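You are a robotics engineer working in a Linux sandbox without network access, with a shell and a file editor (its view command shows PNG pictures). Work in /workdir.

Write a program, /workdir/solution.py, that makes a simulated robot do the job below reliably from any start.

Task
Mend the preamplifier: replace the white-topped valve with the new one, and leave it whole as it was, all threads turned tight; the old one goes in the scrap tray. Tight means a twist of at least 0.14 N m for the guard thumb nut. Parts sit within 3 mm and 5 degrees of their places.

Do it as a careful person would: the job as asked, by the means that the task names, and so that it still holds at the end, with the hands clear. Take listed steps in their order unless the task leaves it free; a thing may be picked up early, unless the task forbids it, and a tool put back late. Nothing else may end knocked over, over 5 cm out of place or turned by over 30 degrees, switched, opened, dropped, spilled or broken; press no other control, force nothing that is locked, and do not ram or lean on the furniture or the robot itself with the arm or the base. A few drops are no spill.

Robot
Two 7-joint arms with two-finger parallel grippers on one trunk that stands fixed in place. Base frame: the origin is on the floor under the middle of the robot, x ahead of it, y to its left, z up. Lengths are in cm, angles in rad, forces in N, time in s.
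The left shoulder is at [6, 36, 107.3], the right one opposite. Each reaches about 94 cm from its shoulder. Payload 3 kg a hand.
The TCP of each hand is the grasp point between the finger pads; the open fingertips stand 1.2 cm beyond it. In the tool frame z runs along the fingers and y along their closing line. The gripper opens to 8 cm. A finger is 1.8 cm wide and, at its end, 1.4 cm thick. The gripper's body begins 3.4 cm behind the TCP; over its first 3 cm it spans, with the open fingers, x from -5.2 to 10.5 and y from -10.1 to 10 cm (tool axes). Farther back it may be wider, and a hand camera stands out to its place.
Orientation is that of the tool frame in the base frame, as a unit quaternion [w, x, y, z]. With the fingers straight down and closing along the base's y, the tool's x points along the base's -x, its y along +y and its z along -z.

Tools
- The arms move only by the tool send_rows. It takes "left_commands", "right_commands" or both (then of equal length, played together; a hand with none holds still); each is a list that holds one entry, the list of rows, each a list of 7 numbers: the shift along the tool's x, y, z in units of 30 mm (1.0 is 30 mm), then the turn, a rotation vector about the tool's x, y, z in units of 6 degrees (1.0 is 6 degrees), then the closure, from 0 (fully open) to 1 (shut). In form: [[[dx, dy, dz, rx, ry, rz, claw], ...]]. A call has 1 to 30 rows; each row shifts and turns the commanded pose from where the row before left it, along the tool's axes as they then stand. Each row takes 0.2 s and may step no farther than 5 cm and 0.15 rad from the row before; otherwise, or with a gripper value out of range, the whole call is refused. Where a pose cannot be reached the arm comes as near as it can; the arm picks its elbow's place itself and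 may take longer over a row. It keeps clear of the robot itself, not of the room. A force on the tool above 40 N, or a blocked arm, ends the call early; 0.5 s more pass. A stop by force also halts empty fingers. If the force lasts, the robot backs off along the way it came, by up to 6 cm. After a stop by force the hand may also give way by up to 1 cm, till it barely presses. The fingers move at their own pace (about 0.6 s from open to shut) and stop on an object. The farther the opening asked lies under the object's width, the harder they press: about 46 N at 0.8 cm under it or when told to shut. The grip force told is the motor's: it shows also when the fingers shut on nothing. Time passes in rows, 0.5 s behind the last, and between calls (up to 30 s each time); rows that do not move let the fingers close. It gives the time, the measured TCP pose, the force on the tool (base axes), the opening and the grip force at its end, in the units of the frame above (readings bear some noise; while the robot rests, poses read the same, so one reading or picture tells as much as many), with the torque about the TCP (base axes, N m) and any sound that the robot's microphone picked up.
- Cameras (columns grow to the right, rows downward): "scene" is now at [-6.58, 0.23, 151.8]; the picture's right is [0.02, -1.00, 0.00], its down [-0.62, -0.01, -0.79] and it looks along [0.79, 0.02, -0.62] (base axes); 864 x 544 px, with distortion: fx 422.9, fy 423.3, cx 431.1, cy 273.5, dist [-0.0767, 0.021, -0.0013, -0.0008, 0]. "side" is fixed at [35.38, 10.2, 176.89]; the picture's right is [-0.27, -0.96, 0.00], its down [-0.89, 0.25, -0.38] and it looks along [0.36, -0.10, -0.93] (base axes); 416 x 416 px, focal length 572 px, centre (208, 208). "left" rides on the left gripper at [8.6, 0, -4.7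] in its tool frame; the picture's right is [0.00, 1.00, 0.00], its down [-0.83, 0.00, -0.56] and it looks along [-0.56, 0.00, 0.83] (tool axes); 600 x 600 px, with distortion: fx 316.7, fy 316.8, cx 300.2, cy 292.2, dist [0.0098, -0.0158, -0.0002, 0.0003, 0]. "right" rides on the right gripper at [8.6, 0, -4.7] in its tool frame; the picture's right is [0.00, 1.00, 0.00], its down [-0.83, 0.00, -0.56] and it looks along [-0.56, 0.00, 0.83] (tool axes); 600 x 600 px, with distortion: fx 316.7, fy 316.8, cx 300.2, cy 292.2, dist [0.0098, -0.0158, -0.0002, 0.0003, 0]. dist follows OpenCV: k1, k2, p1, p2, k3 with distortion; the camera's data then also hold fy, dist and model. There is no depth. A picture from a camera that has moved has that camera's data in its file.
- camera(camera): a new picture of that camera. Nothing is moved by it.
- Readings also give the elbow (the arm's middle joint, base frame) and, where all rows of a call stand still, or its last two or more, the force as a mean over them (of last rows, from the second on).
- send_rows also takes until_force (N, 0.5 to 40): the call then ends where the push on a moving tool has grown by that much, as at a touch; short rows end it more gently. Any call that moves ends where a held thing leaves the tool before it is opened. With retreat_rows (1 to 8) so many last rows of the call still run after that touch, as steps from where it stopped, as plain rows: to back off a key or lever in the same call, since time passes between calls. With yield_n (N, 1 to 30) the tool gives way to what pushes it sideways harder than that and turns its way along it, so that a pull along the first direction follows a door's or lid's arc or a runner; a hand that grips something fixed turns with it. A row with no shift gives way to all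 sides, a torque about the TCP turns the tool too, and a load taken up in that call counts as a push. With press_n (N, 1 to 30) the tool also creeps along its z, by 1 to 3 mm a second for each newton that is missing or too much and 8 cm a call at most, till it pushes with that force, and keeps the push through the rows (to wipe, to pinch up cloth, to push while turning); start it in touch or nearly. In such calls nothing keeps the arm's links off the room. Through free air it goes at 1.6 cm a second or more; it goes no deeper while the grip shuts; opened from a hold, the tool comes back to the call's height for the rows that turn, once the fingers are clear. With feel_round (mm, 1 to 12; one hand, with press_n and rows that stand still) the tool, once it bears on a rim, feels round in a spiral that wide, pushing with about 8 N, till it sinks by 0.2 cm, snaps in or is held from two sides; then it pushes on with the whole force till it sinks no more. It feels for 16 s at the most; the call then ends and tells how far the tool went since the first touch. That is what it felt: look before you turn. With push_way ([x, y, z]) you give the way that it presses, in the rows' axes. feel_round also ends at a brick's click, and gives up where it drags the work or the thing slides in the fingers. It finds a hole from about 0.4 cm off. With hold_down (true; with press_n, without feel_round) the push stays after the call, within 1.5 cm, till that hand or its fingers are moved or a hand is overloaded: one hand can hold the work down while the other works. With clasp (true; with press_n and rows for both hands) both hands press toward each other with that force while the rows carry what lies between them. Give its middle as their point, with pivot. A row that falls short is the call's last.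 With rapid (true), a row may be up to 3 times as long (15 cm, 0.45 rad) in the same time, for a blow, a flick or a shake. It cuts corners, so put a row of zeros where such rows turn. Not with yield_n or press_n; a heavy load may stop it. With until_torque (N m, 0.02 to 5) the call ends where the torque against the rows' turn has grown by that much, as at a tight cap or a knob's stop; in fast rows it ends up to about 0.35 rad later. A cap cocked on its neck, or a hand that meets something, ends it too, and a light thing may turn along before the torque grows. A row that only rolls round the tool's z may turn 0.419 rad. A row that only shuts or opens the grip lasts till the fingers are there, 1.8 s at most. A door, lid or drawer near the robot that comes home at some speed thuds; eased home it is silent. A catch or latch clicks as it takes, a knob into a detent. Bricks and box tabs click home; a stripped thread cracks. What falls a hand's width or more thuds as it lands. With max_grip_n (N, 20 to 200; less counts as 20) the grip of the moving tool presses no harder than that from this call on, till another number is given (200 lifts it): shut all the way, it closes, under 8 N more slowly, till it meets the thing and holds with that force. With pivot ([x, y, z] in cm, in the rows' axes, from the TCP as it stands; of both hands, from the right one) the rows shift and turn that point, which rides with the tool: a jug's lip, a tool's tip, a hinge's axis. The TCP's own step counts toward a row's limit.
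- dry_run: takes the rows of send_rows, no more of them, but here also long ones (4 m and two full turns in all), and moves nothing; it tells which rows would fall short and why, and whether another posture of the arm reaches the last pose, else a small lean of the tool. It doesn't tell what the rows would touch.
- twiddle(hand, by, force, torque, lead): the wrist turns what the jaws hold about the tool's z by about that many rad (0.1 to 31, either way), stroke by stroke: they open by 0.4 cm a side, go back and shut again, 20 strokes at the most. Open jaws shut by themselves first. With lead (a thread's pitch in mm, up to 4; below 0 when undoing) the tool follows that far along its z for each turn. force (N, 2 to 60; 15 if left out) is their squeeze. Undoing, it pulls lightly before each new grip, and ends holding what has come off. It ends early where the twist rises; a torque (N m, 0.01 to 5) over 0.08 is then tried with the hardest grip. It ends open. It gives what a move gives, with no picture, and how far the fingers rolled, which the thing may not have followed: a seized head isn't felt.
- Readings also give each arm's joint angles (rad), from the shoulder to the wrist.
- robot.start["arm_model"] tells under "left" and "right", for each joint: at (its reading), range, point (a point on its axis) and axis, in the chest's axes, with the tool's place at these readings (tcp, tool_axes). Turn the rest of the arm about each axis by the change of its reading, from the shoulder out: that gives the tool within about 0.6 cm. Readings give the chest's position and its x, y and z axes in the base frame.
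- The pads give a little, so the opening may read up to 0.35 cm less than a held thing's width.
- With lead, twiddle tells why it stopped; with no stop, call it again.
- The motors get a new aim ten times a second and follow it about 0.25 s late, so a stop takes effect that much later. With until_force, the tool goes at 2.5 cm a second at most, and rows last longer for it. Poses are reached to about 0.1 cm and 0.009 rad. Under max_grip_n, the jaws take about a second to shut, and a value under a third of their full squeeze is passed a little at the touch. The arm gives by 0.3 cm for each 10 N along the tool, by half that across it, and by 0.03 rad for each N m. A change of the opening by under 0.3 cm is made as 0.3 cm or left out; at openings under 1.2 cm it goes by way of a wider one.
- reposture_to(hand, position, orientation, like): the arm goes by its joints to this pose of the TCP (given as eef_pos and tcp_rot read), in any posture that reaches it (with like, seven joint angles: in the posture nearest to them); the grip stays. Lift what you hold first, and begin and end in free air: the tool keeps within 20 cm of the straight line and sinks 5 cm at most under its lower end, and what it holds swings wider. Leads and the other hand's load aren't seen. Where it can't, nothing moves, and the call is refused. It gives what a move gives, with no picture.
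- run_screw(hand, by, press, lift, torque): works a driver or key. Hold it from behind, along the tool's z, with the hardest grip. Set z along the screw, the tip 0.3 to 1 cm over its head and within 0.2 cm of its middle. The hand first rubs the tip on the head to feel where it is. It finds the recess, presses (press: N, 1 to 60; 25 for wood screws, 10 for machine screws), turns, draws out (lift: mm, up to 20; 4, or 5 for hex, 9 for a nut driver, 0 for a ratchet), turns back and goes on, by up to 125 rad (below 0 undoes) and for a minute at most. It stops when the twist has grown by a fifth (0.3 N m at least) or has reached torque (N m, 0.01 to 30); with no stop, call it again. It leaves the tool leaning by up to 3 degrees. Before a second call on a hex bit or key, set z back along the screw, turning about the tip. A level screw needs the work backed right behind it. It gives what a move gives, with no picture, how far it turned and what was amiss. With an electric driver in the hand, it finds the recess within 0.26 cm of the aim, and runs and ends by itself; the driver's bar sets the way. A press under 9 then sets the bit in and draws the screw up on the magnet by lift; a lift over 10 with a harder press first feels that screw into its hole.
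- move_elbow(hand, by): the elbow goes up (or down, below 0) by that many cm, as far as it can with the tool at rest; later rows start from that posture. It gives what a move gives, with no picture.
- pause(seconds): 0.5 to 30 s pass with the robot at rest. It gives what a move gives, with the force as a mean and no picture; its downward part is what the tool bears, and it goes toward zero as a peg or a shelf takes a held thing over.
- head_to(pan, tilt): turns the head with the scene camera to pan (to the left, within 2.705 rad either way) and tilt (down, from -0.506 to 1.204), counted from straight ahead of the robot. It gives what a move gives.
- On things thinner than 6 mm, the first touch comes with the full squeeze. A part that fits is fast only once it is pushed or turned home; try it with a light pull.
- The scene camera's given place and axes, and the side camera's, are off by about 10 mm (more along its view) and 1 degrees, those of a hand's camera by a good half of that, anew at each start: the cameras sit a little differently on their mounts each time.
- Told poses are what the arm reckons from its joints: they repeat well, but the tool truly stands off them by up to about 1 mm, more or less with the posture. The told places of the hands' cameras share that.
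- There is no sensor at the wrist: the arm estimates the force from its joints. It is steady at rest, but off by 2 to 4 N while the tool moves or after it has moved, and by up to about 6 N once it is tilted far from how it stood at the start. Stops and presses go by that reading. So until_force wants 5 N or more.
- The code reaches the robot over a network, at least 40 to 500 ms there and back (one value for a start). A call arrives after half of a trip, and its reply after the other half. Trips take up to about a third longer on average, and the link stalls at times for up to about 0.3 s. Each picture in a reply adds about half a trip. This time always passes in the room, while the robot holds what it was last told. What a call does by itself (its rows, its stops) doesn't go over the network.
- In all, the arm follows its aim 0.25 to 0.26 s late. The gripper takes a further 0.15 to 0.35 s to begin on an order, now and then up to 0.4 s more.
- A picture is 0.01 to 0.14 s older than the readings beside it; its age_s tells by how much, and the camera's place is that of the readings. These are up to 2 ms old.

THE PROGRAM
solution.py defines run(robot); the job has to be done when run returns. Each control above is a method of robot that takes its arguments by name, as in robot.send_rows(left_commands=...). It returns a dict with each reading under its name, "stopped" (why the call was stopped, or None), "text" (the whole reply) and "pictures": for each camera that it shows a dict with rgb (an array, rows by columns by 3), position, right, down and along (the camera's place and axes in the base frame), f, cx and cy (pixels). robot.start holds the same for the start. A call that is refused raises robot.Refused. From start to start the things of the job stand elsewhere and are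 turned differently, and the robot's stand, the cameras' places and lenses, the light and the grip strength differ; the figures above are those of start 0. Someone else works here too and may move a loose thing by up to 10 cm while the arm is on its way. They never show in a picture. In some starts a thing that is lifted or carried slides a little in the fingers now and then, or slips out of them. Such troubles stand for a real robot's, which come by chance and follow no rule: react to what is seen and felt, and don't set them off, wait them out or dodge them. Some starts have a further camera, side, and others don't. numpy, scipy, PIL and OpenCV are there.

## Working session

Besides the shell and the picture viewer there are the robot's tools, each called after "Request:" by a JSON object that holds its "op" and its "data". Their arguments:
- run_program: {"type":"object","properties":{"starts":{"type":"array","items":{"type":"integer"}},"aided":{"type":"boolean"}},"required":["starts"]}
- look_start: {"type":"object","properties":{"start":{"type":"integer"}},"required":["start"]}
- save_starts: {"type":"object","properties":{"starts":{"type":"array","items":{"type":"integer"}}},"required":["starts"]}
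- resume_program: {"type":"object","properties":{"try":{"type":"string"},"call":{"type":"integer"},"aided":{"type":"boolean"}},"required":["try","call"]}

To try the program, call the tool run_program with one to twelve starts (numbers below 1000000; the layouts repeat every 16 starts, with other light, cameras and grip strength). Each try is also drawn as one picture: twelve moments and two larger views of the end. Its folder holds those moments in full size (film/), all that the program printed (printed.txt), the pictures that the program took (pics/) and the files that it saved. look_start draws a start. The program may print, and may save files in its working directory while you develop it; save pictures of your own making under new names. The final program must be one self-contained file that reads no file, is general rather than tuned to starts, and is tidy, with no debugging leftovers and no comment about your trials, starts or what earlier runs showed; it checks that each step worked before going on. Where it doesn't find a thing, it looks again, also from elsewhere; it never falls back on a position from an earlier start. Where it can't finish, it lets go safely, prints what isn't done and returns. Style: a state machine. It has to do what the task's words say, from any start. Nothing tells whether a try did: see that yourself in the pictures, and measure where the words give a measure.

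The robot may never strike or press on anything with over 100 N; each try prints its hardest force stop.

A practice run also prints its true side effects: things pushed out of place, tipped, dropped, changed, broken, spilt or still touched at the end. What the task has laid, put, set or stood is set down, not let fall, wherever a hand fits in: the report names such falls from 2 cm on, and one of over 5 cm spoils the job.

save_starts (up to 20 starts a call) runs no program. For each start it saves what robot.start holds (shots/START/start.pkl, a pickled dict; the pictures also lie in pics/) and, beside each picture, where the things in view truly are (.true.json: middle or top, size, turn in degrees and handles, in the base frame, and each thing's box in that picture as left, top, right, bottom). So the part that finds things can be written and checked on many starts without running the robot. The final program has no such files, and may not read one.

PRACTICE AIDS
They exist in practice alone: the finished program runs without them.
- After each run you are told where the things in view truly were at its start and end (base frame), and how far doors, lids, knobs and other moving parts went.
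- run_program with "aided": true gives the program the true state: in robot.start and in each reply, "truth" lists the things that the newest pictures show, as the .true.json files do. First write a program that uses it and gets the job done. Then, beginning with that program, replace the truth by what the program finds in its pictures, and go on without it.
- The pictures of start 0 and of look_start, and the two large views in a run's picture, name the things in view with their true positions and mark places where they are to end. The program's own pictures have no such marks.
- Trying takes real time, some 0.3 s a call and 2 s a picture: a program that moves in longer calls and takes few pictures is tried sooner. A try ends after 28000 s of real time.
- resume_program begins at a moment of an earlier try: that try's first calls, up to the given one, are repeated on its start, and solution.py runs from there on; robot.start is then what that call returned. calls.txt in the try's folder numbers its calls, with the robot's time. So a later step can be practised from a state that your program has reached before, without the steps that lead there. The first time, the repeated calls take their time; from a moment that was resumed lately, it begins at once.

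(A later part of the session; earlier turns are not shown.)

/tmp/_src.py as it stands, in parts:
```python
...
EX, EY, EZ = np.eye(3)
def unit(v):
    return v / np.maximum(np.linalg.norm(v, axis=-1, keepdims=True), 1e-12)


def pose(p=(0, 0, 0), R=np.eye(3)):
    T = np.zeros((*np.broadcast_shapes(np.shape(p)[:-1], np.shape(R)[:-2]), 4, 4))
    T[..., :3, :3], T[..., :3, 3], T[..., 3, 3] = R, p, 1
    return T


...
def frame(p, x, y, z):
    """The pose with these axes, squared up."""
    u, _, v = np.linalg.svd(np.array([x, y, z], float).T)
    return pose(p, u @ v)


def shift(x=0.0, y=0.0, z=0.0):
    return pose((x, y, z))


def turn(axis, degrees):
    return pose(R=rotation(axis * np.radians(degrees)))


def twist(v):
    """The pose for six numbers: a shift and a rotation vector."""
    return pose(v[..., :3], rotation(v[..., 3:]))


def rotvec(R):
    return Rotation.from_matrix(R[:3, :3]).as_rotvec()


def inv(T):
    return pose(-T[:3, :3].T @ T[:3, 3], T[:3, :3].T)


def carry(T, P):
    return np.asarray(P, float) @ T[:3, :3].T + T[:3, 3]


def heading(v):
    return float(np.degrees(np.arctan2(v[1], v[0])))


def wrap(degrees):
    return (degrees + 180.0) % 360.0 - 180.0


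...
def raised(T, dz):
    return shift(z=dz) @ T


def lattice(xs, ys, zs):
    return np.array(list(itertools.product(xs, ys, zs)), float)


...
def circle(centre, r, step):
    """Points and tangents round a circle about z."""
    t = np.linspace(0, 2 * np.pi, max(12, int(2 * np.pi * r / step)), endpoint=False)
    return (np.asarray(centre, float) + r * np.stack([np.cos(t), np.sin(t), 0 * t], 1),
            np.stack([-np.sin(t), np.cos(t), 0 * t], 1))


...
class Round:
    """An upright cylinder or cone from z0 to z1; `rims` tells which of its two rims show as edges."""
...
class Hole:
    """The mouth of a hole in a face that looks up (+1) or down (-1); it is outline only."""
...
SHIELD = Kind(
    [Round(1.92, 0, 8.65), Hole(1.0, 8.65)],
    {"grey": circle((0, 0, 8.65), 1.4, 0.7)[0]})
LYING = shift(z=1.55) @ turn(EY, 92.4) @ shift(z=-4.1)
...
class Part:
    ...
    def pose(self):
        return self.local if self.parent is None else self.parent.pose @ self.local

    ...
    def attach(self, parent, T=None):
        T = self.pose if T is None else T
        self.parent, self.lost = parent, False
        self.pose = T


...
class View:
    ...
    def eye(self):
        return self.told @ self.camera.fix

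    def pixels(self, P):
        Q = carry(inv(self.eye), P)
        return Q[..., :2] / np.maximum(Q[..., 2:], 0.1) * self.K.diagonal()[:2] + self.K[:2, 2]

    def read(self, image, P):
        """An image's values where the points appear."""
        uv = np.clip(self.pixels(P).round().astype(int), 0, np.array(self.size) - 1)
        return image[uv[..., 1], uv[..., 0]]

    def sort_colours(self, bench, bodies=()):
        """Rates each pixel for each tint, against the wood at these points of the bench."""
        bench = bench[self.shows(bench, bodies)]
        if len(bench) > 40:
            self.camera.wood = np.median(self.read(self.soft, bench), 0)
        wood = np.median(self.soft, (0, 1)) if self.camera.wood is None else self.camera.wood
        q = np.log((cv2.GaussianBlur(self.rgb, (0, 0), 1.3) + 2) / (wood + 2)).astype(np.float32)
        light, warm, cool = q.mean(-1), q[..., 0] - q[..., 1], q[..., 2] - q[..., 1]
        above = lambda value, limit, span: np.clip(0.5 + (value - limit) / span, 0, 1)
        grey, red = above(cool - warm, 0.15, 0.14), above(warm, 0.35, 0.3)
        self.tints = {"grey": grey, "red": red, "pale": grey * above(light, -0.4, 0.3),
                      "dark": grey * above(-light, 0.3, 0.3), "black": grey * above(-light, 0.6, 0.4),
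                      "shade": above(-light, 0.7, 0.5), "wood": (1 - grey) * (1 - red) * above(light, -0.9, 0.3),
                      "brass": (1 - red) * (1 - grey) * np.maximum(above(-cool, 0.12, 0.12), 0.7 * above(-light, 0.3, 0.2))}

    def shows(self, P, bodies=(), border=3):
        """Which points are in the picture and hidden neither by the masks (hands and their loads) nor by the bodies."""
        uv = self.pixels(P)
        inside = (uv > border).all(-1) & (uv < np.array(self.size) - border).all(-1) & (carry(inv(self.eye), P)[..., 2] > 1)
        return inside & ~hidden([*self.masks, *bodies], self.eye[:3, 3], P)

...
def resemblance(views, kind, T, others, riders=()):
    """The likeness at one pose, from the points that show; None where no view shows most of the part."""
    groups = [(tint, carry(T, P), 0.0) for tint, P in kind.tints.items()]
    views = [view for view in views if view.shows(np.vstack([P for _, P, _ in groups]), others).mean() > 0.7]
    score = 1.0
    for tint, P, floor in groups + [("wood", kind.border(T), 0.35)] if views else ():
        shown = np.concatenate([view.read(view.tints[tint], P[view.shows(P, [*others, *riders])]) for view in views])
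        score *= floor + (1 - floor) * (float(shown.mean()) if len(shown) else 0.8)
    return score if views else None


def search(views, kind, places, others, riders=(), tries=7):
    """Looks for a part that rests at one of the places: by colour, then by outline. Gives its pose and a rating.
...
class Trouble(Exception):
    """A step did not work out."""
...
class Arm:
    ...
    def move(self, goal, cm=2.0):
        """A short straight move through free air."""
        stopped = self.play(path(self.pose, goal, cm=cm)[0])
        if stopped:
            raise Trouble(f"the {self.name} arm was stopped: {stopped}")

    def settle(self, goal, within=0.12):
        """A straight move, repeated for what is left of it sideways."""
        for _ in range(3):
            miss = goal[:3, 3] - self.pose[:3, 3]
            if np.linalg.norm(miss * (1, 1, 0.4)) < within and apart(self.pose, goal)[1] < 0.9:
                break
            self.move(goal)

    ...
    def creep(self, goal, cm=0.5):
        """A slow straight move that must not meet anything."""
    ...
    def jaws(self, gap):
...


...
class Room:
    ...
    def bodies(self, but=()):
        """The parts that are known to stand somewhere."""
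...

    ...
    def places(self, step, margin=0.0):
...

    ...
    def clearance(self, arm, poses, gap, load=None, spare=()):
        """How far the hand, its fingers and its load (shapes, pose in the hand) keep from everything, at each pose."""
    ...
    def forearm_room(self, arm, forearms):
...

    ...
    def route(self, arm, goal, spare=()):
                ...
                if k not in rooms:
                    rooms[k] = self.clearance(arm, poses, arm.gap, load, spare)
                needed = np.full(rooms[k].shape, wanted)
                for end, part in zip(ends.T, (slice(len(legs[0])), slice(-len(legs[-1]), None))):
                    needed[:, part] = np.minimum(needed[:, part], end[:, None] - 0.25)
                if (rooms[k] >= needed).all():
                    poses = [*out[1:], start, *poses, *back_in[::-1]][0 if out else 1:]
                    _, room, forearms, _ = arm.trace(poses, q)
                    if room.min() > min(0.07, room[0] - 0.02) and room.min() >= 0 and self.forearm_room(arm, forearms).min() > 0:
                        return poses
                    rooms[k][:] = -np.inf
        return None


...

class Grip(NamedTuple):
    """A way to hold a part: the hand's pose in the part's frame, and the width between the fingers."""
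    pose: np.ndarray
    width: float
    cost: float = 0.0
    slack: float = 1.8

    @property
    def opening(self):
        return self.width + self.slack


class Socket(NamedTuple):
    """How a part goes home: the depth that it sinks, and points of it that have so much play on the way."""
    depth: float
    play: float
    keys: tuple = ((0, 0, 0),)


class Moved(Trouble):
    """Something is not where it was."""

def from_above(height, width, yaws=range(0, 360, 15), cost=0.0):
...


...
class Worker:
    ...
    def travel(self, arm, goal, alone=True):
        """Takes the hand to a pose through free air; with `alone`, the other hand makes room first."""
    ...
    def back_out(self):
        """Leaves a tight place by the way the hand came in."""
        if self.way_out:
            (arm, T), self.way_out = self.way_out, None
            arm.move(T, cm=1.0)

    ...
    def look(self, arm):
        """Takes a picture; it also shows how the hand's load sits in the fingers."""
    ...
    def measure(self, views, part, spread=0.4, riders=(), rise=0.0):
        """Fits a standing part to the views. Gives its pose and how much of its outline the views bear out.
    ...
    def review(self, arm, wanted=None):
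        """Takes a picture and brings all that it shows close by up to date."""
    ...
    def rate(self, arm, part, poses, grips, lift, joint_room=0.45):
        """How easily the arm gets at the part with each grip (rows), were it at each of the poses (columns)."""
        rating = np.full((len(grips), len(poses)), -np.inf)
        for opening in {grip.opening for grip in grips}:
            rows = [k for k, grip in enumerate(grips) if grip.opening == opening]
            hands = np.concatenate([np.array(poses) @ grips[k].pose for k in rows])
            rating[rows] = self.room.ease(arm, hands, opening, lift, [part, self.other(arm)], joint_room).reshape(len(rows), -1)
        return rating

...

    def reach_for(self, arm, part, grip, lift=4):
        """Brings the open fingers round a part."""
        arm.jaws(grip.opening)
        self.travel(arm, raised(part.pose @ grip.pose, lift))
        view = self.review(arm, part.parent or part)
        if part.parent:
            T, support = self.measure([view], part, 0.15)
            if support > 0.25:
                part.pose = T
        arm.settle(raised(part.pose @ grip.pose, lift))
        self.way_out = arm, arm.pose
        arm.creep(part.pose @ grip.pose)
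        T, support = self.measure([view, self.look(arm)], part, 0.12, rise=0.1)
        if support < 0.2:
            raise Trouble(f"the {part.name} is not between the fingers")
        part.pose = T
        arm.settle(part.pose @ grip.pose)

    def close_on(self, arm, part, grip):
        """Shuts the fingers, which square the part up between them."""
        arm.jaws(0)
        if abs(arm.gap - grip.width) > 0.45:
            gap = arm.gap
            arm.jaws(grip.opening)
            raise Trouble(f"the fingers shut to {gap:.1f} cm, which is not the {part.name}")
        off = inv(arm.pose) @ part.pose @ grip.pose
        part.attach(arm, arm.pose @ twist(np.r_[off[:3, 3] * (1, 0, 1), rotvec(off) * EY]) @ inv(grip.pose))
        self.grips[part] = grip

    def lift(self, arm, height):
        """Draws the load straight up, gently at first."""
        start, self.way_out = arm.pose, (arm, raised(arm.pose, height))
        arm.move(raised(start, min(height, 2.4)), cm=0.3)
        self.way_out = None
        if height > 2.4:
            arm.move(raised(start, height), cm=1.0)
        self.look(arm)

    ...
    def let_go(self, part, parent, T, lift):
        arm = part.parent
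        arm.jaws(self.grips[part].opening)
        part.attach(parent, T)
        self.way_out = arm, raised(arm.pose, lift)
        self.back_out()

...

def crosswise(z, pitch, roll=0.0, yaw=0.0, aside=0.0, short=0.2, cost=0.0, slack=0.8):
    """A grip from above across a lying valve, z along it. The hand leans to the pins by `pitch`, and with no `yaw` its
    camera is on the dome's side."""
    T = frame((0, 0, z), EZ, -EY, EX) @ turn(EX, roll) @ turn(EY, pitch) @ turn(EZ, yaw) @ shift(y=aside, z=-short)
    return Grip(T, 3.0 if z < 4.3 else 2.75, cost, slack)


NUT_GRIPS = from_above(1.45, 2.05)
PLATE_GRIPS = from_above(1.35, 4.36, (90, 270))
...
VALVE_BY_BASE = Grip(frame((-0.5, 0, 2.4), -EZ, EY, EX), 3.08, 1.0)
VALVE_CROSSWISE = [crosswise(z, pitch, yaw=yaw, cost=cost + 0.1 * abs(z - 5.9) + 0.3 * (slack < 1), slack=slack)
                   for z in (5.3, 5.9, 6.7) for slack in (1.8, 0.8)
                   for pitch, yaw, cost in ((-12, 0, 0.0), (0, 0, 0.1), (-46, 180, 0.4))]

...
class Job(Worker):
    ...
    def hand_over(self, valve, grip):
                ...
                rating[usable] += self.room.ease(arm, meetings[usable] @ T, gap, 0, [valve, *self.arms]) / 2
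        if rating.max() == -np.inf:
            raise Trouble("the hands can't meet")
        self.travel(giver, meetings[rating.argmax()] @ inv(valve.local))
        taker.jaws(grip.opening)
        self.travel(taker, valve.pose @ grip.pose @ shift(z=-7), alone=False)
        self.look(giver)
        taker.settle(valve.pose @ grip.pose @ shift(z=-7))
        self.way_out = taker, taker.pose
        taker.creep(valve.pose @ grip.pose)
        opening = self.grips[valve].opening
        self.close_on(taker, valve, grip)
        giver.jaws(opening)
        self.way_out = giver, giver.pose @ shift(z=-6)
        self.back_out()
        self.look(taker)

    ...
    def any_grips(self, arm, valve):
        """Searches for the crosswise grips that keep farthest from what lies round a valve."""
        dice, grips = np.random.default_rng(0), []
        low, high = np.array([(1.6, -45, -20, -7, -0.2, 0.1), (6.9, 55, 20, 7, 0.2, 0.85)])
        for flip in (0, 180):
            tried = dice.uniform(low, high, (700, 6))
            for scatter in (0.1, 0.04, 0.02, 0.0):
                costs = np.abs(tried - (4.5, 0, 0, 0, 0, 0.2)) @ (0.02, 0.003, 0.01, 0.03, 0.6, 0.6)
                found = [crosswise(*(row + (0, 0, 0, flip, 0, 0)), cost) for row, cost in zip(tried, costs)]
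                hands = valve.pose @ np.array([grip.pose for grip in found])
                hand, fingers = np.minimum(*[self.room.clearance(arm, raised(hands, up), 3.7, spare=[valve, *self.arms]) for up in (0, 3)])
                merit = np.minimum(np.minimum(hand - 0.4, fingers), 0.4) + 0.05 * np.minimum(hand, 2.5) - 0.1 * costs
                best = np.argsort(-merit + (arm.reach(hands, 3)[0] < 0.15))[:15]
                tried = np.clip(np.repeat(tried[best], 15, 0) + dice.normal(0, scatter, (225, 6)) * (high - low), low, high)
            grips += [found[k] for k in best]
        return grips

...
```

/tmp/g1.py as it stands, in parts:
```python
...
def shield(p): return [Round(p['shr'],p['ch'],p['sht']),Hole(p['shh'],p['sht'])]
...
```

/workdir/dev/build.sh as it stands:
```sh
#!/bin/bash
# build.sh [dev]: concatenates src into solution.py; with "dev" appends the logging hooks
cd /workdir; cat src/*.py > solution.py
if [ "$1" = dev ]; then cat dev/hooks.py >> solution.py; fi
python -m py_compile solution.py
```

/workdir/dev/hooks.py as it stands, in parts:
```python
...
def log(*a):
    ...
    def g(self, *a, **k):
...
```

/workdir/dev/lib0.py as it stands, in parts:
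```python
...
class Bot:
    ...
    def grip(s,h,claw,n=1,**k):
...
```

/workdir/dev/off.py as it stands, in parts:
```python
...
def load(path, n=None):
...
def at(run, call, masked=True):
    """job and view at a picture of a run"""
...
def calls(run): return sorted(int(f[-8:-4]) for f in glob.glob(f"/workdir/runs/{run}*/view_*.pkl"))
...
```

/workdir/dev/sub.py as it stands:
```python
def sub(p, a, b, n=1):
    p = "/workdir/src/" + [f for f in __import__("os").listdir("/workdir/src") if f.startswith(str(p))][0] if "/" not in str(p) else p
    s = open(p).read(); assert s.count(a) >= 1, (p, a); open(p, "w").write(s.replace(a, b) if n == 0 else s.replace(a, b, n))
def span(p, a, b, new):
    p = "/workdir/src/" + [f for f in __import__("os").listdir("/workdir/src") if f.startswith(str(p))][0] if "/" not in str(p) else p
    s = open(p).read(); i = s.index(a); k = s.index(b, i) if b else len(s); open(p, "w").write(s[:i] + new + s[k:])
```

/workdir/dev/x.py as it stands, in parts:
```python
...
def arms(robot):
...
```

View /tmp/a.png

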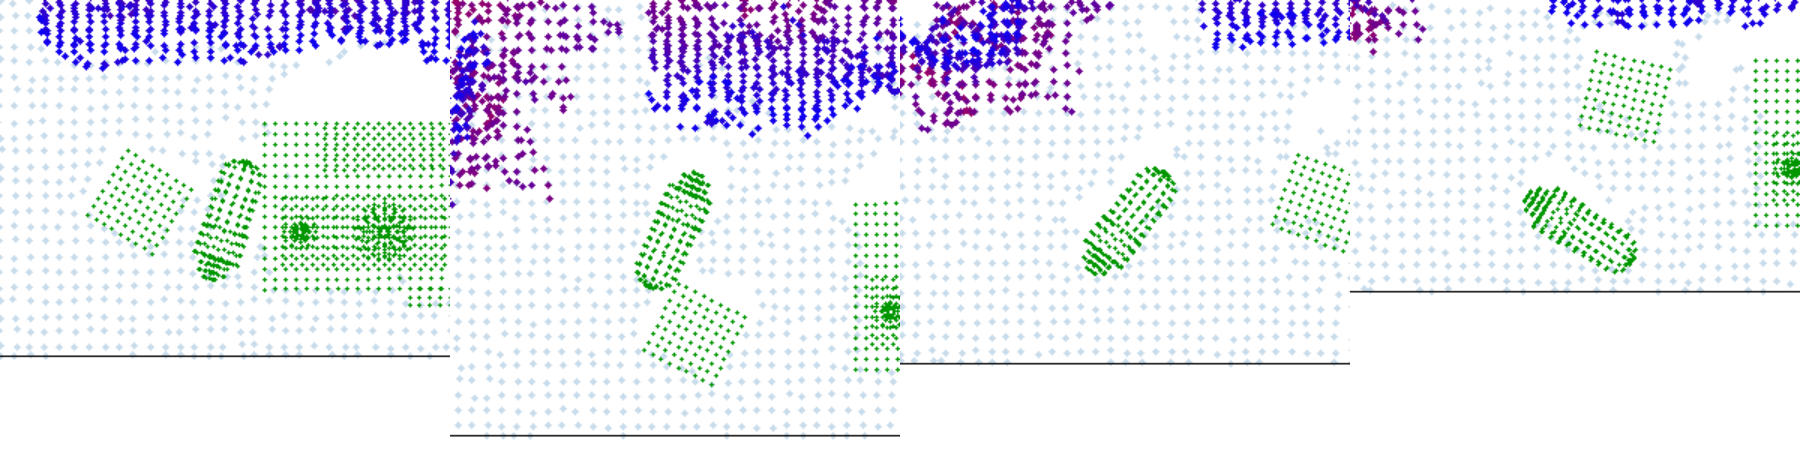

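```bash
cd /workdir; cat > /tmp/e.py <<'E'
exec(open("dev/sub.py").read())
# --- grips with an approach offset
span(50, "class Grip(", "class Socket(", '''class Grip(NamedTuple):
    """A way to hold a part: the hand's pose in the part's frame, and the width between the fingers.

    The fingers come down `slack` wider than that, and off that pose by `askew` where room is scarce.
    """
    pose: np.ndarray
    width: float
    cost: float = 0.0
    slack: float = 1.8
    askew: np.ndarray = np.eye(4)

    @property
    def opening(self):
        return self.width + self.slack

    @property
    def approach(self):
        return self.pose @ self.askew


''')
sub(50, "np.array(poses) @ grips[k].pose for k in rows", "np.array(poses) @ grips[k].approach for k in rows")
span(50, "    def reach_for(", "    def lift(", '''    def reach_for(self, arm, part, grip, lift=4):
        """Brings the open fingers round a part."""
        arm.jaws(grip.opening)
        self.travel(arm, raised(part.pose @ grip.approach, lift))
        view = self.review(arm, part.base)
        if part.parent:
            T, support = self.measure([view], part, 0.15)
            if support > 0.25:
                part.pose = T
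        arm.settle(raised(part.pose @ grip.approach, lift))
        self.way_out = arm, arm.pose[:3, 3]
        arm.creep(part.pose @ grip.approach)
        views = [self.look(arm)] + ([view] if grip.slack > 1 else [])
        T, support = self.measure(views, part, 0.12 if grip.slack > 1 else 0.3, rise=0.1)
        if support < 0.2:
            raise Trouble(f"the {part.name} is not between the fingers")
        part.pose = T
        if grip.slack > 1:
            arm.settle(part.pose @ grip.pose)

    def close_on(self, arm, part, grip):
        """Shuts the fingers, which square the part up between them."""
        arm.jaws(0)
        if abs(arm.gap - grip.width) > 0.45:
            gap = arm.gap
            arm.jaws(grip.opening)
            raise Trouble(f"the fingers shut to {gap:.1f} cm, which is not the {part.name}")
        off = inv(arm.pose) @ part.pose @ grip.pose
        part.attach(arm, arm.pose @ twist(np.r_[off[:3, 3] * (1, 0, 1), rotvec(off) * EY]) @ inv(grip.pose))
        self.grips[part] = grip

''')
span(60, "def crosswise(", "NUT_GRIPS", '''def crosswise(z, pitch, roll=0.0, yaw=0.0, aside=0.0, short=0.2, flip=0, cost=0.0, slack=0.8):
    """A grip from above across a lying valve, z along it.

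    The hand leans to the pins by `pitch`; unless it is flipped round, its camera is on the dome's side.
    """
    T = frame((0, 0, z), EZ, -EY, EX) @ turn(EX, roll) @ turn(EY, pitch) @ turn(EZ, flip) @ shift(z=-short)
    return Grip(T, 3.0 if z < 4.3 else 2.75, cost, slack, turn(EZ, yaw) @ shift(y=aside))


''')
sub(60, "crosswise(z, pitch, yaw=yaw, cost", "crosswise(z, pitch, flip=flip, cost")
sub(60, "for pitch, yaw, cost in ((-12", "for pitch, flip, cost in ((-12")
sub(60, "(1.6, -45, -20, -7, -0.2, 0.1), (6.9, 55, 20, 7, 0.2, 0.85)", "(1.6, -45, -20, -7, -0.75, 0.1), (6.9, 55, 20, 7, 0.75, 0.85)")
sub(60, "crosswise(*(row + (0, 0, 0, flip, 0, 0)), cost)", "crosswise(*row, flip, cost)")
sub(60, "np.array([grip.pose for grip in found])", "np.array([grip.approach for grip in found])")
sub(60, "NUT_GRIPS = from_above(1.45, 2.05)", "NUT_GRIPS = from_above(1.6, 2.05)")
# --- way out is a shift
sub(50, '''            (arm, T), self.way_out = self.way_out, None
            arm.move(T, cm=1.0)''', '''            (arm, place), self.way_out = self.way_out, None
            arm.move(pose(place, arm.pose[:3, :3]), cm=1.0)''')
sub(50, "(arm, raised(arm.pose, height))", "(arm, arm.pose[:3, 3] + height * EZ)")
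sub(50, "self.way_out = arm, raised(arm.pose, lift)", "self.way_out = arm, arm.pose[:3, 3] + lift * EZ")
sub(50, "self.way_out = arm, arm.pose\n", "self.way_out = arm, arm.pose[:3, 3]\n", 0)
sub(60, "self.way_out = arm, arm.pose\n", "self.way_out = arm, arm.pose[:3, 3]\n", 0)
sub(60, "self.way_out = taker, taker.pose\n", "self.way_out = taker, taker.pose[:3, 3]\n")
sub(60, "self.way_out = giver, giver.pose @ shift(z=-6)", "self.way_out = giver, carry(giver.pose, (0, 0, -6))")
# --- routes must leave a joint's end soon
sub(40, '''                    if room.min() > min(0.07, room[0] - 0.02) and room.min() >= 0 and self.forearm_room(arm, forearms).min() > 0:
''', '''                    least = np.where(np.arange(len(room)) < 8, np.clip(room[0] - 0.02, 0, 0.07), 0.07)
                    if (room >= least).all() and self.forearm_room(arm, forearms).min() > 0:
''')
# --- colours
sub(15, '''    [Round(1.92, 0, 8.65), Hole(1.0, 8.65)],
    {"grey": circle((0, 0, 8.65), 1.4, 0.7)[0]})''', '''    [Round(1.92, 0, 8.55), Round(1.8, 8.55, 8.65, plain=True), Hole(1.03, 8.65)],
    {"grey": circle((0, 0, 8.65), 1.4, 0.7)[0], "dim": lattice([-0.25, 0.25], [-0.25, 0.25], [8.65])})''')
sub(20, '''"shade": above(-light, 0.7, 0.5),''', '''"dim": above(-light, 0.2, 0.6), "shade": above(-light, 0.7, 0.5),
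                     ''')
sub(20, '''        shown = np.concatenate([view.read(view.tints[tint], P[view.shows(P, [*others, *riders])]) for view in views])
''', '''        hiding = [*others, *riders] + ([(kind.shapes, T)] if floor else [])
        shown = np.concatenate([view.read(view.tints[tint], P[view.shows(P, hiding)]) for view in views])
''')
E
python /tmp/e.py; dev/build.sh dev; cat > /tmp/t.py <<'E'
exec(open("/workdir/dev/off.py").read())
j = load(f"/workdir/dev/st/6.pkl", 6); arm = j.arms[0]
gs = j.any_grips(arm, j.new)
H = j.new.pose @ np.array([g.approach for g in gs])
c = np.minimum(*[j.room.clearance(arm, raised(H, up), 3.8, spare=[j.new, *j.arms]) for up in (0, 3)])
r = j.rate(arm, j.new, [j.new.pose], gs, 3)[:, 0]
for k in (0, 1, 2, 15, 16, 17): print(c[:, k], r[k], gs[k].cost, gs[k].pose[:3, 3], gs[k].pose[:3, 2], gs[k].askew[:2, 3], heading(gs[k].askew[:3, 0]))
# stripe strengths + shield search
def ridge(view, T, others):
    angles = np.radians(np.arange(0, 360, 1.5)); out = np.stack([np.cos(angles), np.sin(angles), 0 * angles], 1)
    P = carry(T, 1.58 * out + np.linspace(1.8, 3.0, 7)[:, None, None] * EZ)
    facing = out @ T[:3, :3].T @ unit((view.eye[:3, 3] - T[:3, 3]) * (1, 1, 0))
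    uv = view.pixels(P).astype(np.float32)
    light = np.median(np.log(cv2.remap(view.soft.mean(2), uv[..., 0], uv[..., 1], cv2.INTER_LINEAR) + 5), 0)
    r = (light - np.maximum(np.roll(light, 10), np.roll(light, -10))) * ((facing > 0.45) & view.shows(P, others).all(0))
    k = r.argmax(); return f"{r[k]:.2f}@{wrap(1.5*k + heading(T[:3,0]) - 180):.0f}/f{facing[k]:.2f}"
for run, cs in (("027_start0", range(152, 242)), ("027_start0", range(395, 405)), ("027_start3", range(149, 169))):
    out = []
    for c in calls(run):
        if c in cs:
            j, arm, v = at(run, c)
            if np.linalg.norm(v.eye[:3, 3] - j.new.middle) < 25: out.append(f"{c}:{ridge(v, j.new.pose, j.room.bodies([j.new]))}")
    print(*out)
for run, cs in (("027_start0", (165, 168, 170, 178, 389)), ("025", (175, 179, 188))):
  for c in cs:
    if c not in calls(run): continue
    j, arm, v = at(run, c); j.shield.lost = False; o = j.room.bodies([j.shield])
    T, r = search([v], SHIELD, j.room.places(0.5), o)
    print(c, resemblance([v], SHIELD, j.shield.pose, o), j.measure([v], j.shield)[1], None if T is None else (T[:3, 3] - j.shield.pose[:3, 3]), r)
E
OMP_NUM_THREADS=1 python /tmp/t.py
```

```text
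[ 0.58 -0.18] -inf 0.5204431731066181 [-0.35 -0.02  1.28] [0.74 0.05 0.68] [ 0.   -0.13] 2.0085044625258557
[ 0.53 -0.17] -inf 1.0657183394089036 [-0.61 -0.05  1.1 ] [0.77 0.06 0.63] [ 0.05 -0.6 ] 4.382220361184984
[ 0.33 -0.25] -inf 0.5066068908827399 [-0.36 -0.03  1.28] [0.74 0.06 0.66] [ 0.   -0.08] 1.910032314282309
[ 0.84 -0.06] -inf 0.8161703429906642 [-0.5   0.09  1.39] [ 0.91 -0.16  0.39] [-0.04  0.29] 6.77606911403213
[ 0.71 -0.07] -inf 0.8403564857299322 [-0.5   0.09  1.37] [ 0.9  -0.17  0.41] [-0.04  0.3 ] 6.852962018674202
[ 0.65 -0.08] -inf 0.7806370797082103 [-0.46  0.08  1.42] [ 0.92 -0.16  0.36] [-0.03  0.29] 6.97341660300542
155:-0.00@125/f-0.56 156:0.07@-61/f0.47 158:-0.00@141/f0.44 159:-0.00@141/f0.44 161:0.01@-67/f0.99 162:0.02@-69/f1.00 164:1.18@-154/f0.93 165:1.19@-154/f0.93 168:0.45@-155/f0.64 180:-0.00@66/f0.43 181:0.02@12/f0.98 183:-0.00@141/f0.44 184:0.00@84/f0.99 186:0.00@-74/f1.00 187:0.03@-67/f0.99 189:1.12@-157/f0.91 190:1.12@-157/f0.91 193:0.65@-158/f0.59 205:0.01@9/f0.99 206:-0.00@66/f0.43 208:-0.00@39/f0.79 209:-0.00@36/f0.76 211:0.03@-98/f0.90 212:0.00@-77/f1.00 214:1.15@-155/f0.92 215:1.11@-154/f0.93 218:0.52@-158/f0.60 231:-0.00@65/f0.45 232:-0.00@65/f0.45 234:0.35@38/f0.77 235:0.47@39/f0.79 237:-0.00@-138/f-1.00 238:-0.00@-138/f-1.00 241:0.01@-91/f0.97
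398:0.72@-51/f0.61 399:0.71@-49/f0.63 401:1.42@-45/f1.00 402:1.44@-43/f1.00
152:0.00@128/f-0.58 153:0.01@-60/f0.47 155:0.07@133/f0.55 156:0.10@130/f0.59 158:-0.00@128/f-0.94 159:0.02@-87/f0.97 161:0.74@-141/f0.90 162:0.75@-141/f0.90 164:0.90@-150/f0.96 165:0.89@-150/f0.96 168:0.13@-65/f0.54
165 0.8172932267189026 0.6213273406028748 [-10.86  -6.85   0.  ] 0.1552983449428746
168 0.87 0.6368948817253113 [-6.63 -2.4   0.  ] 0.10821035849927985
170 1.0 0.6192666292190552 [0.07 0.04 0.  ] 0.6165377497673035
178 1.0 0.7120540738105774 [-0.   0.1  0. ] 0.7124888300895691
389 None 0.0 [ 11.14 -50.54   0.  ] 0.3776774126706637
175 1.0 0.6779592633247375 [0.26 0.   0.  ] 0.6778792142868042
179 1.0 0.8139215707778931 [ 0.32 -0.27  0.  ] 0.8124927878379822
188 0.9905152440071106 0.6952134370803833 [ 0.3  -0.14  0.  ] 0.6956004500389099
```

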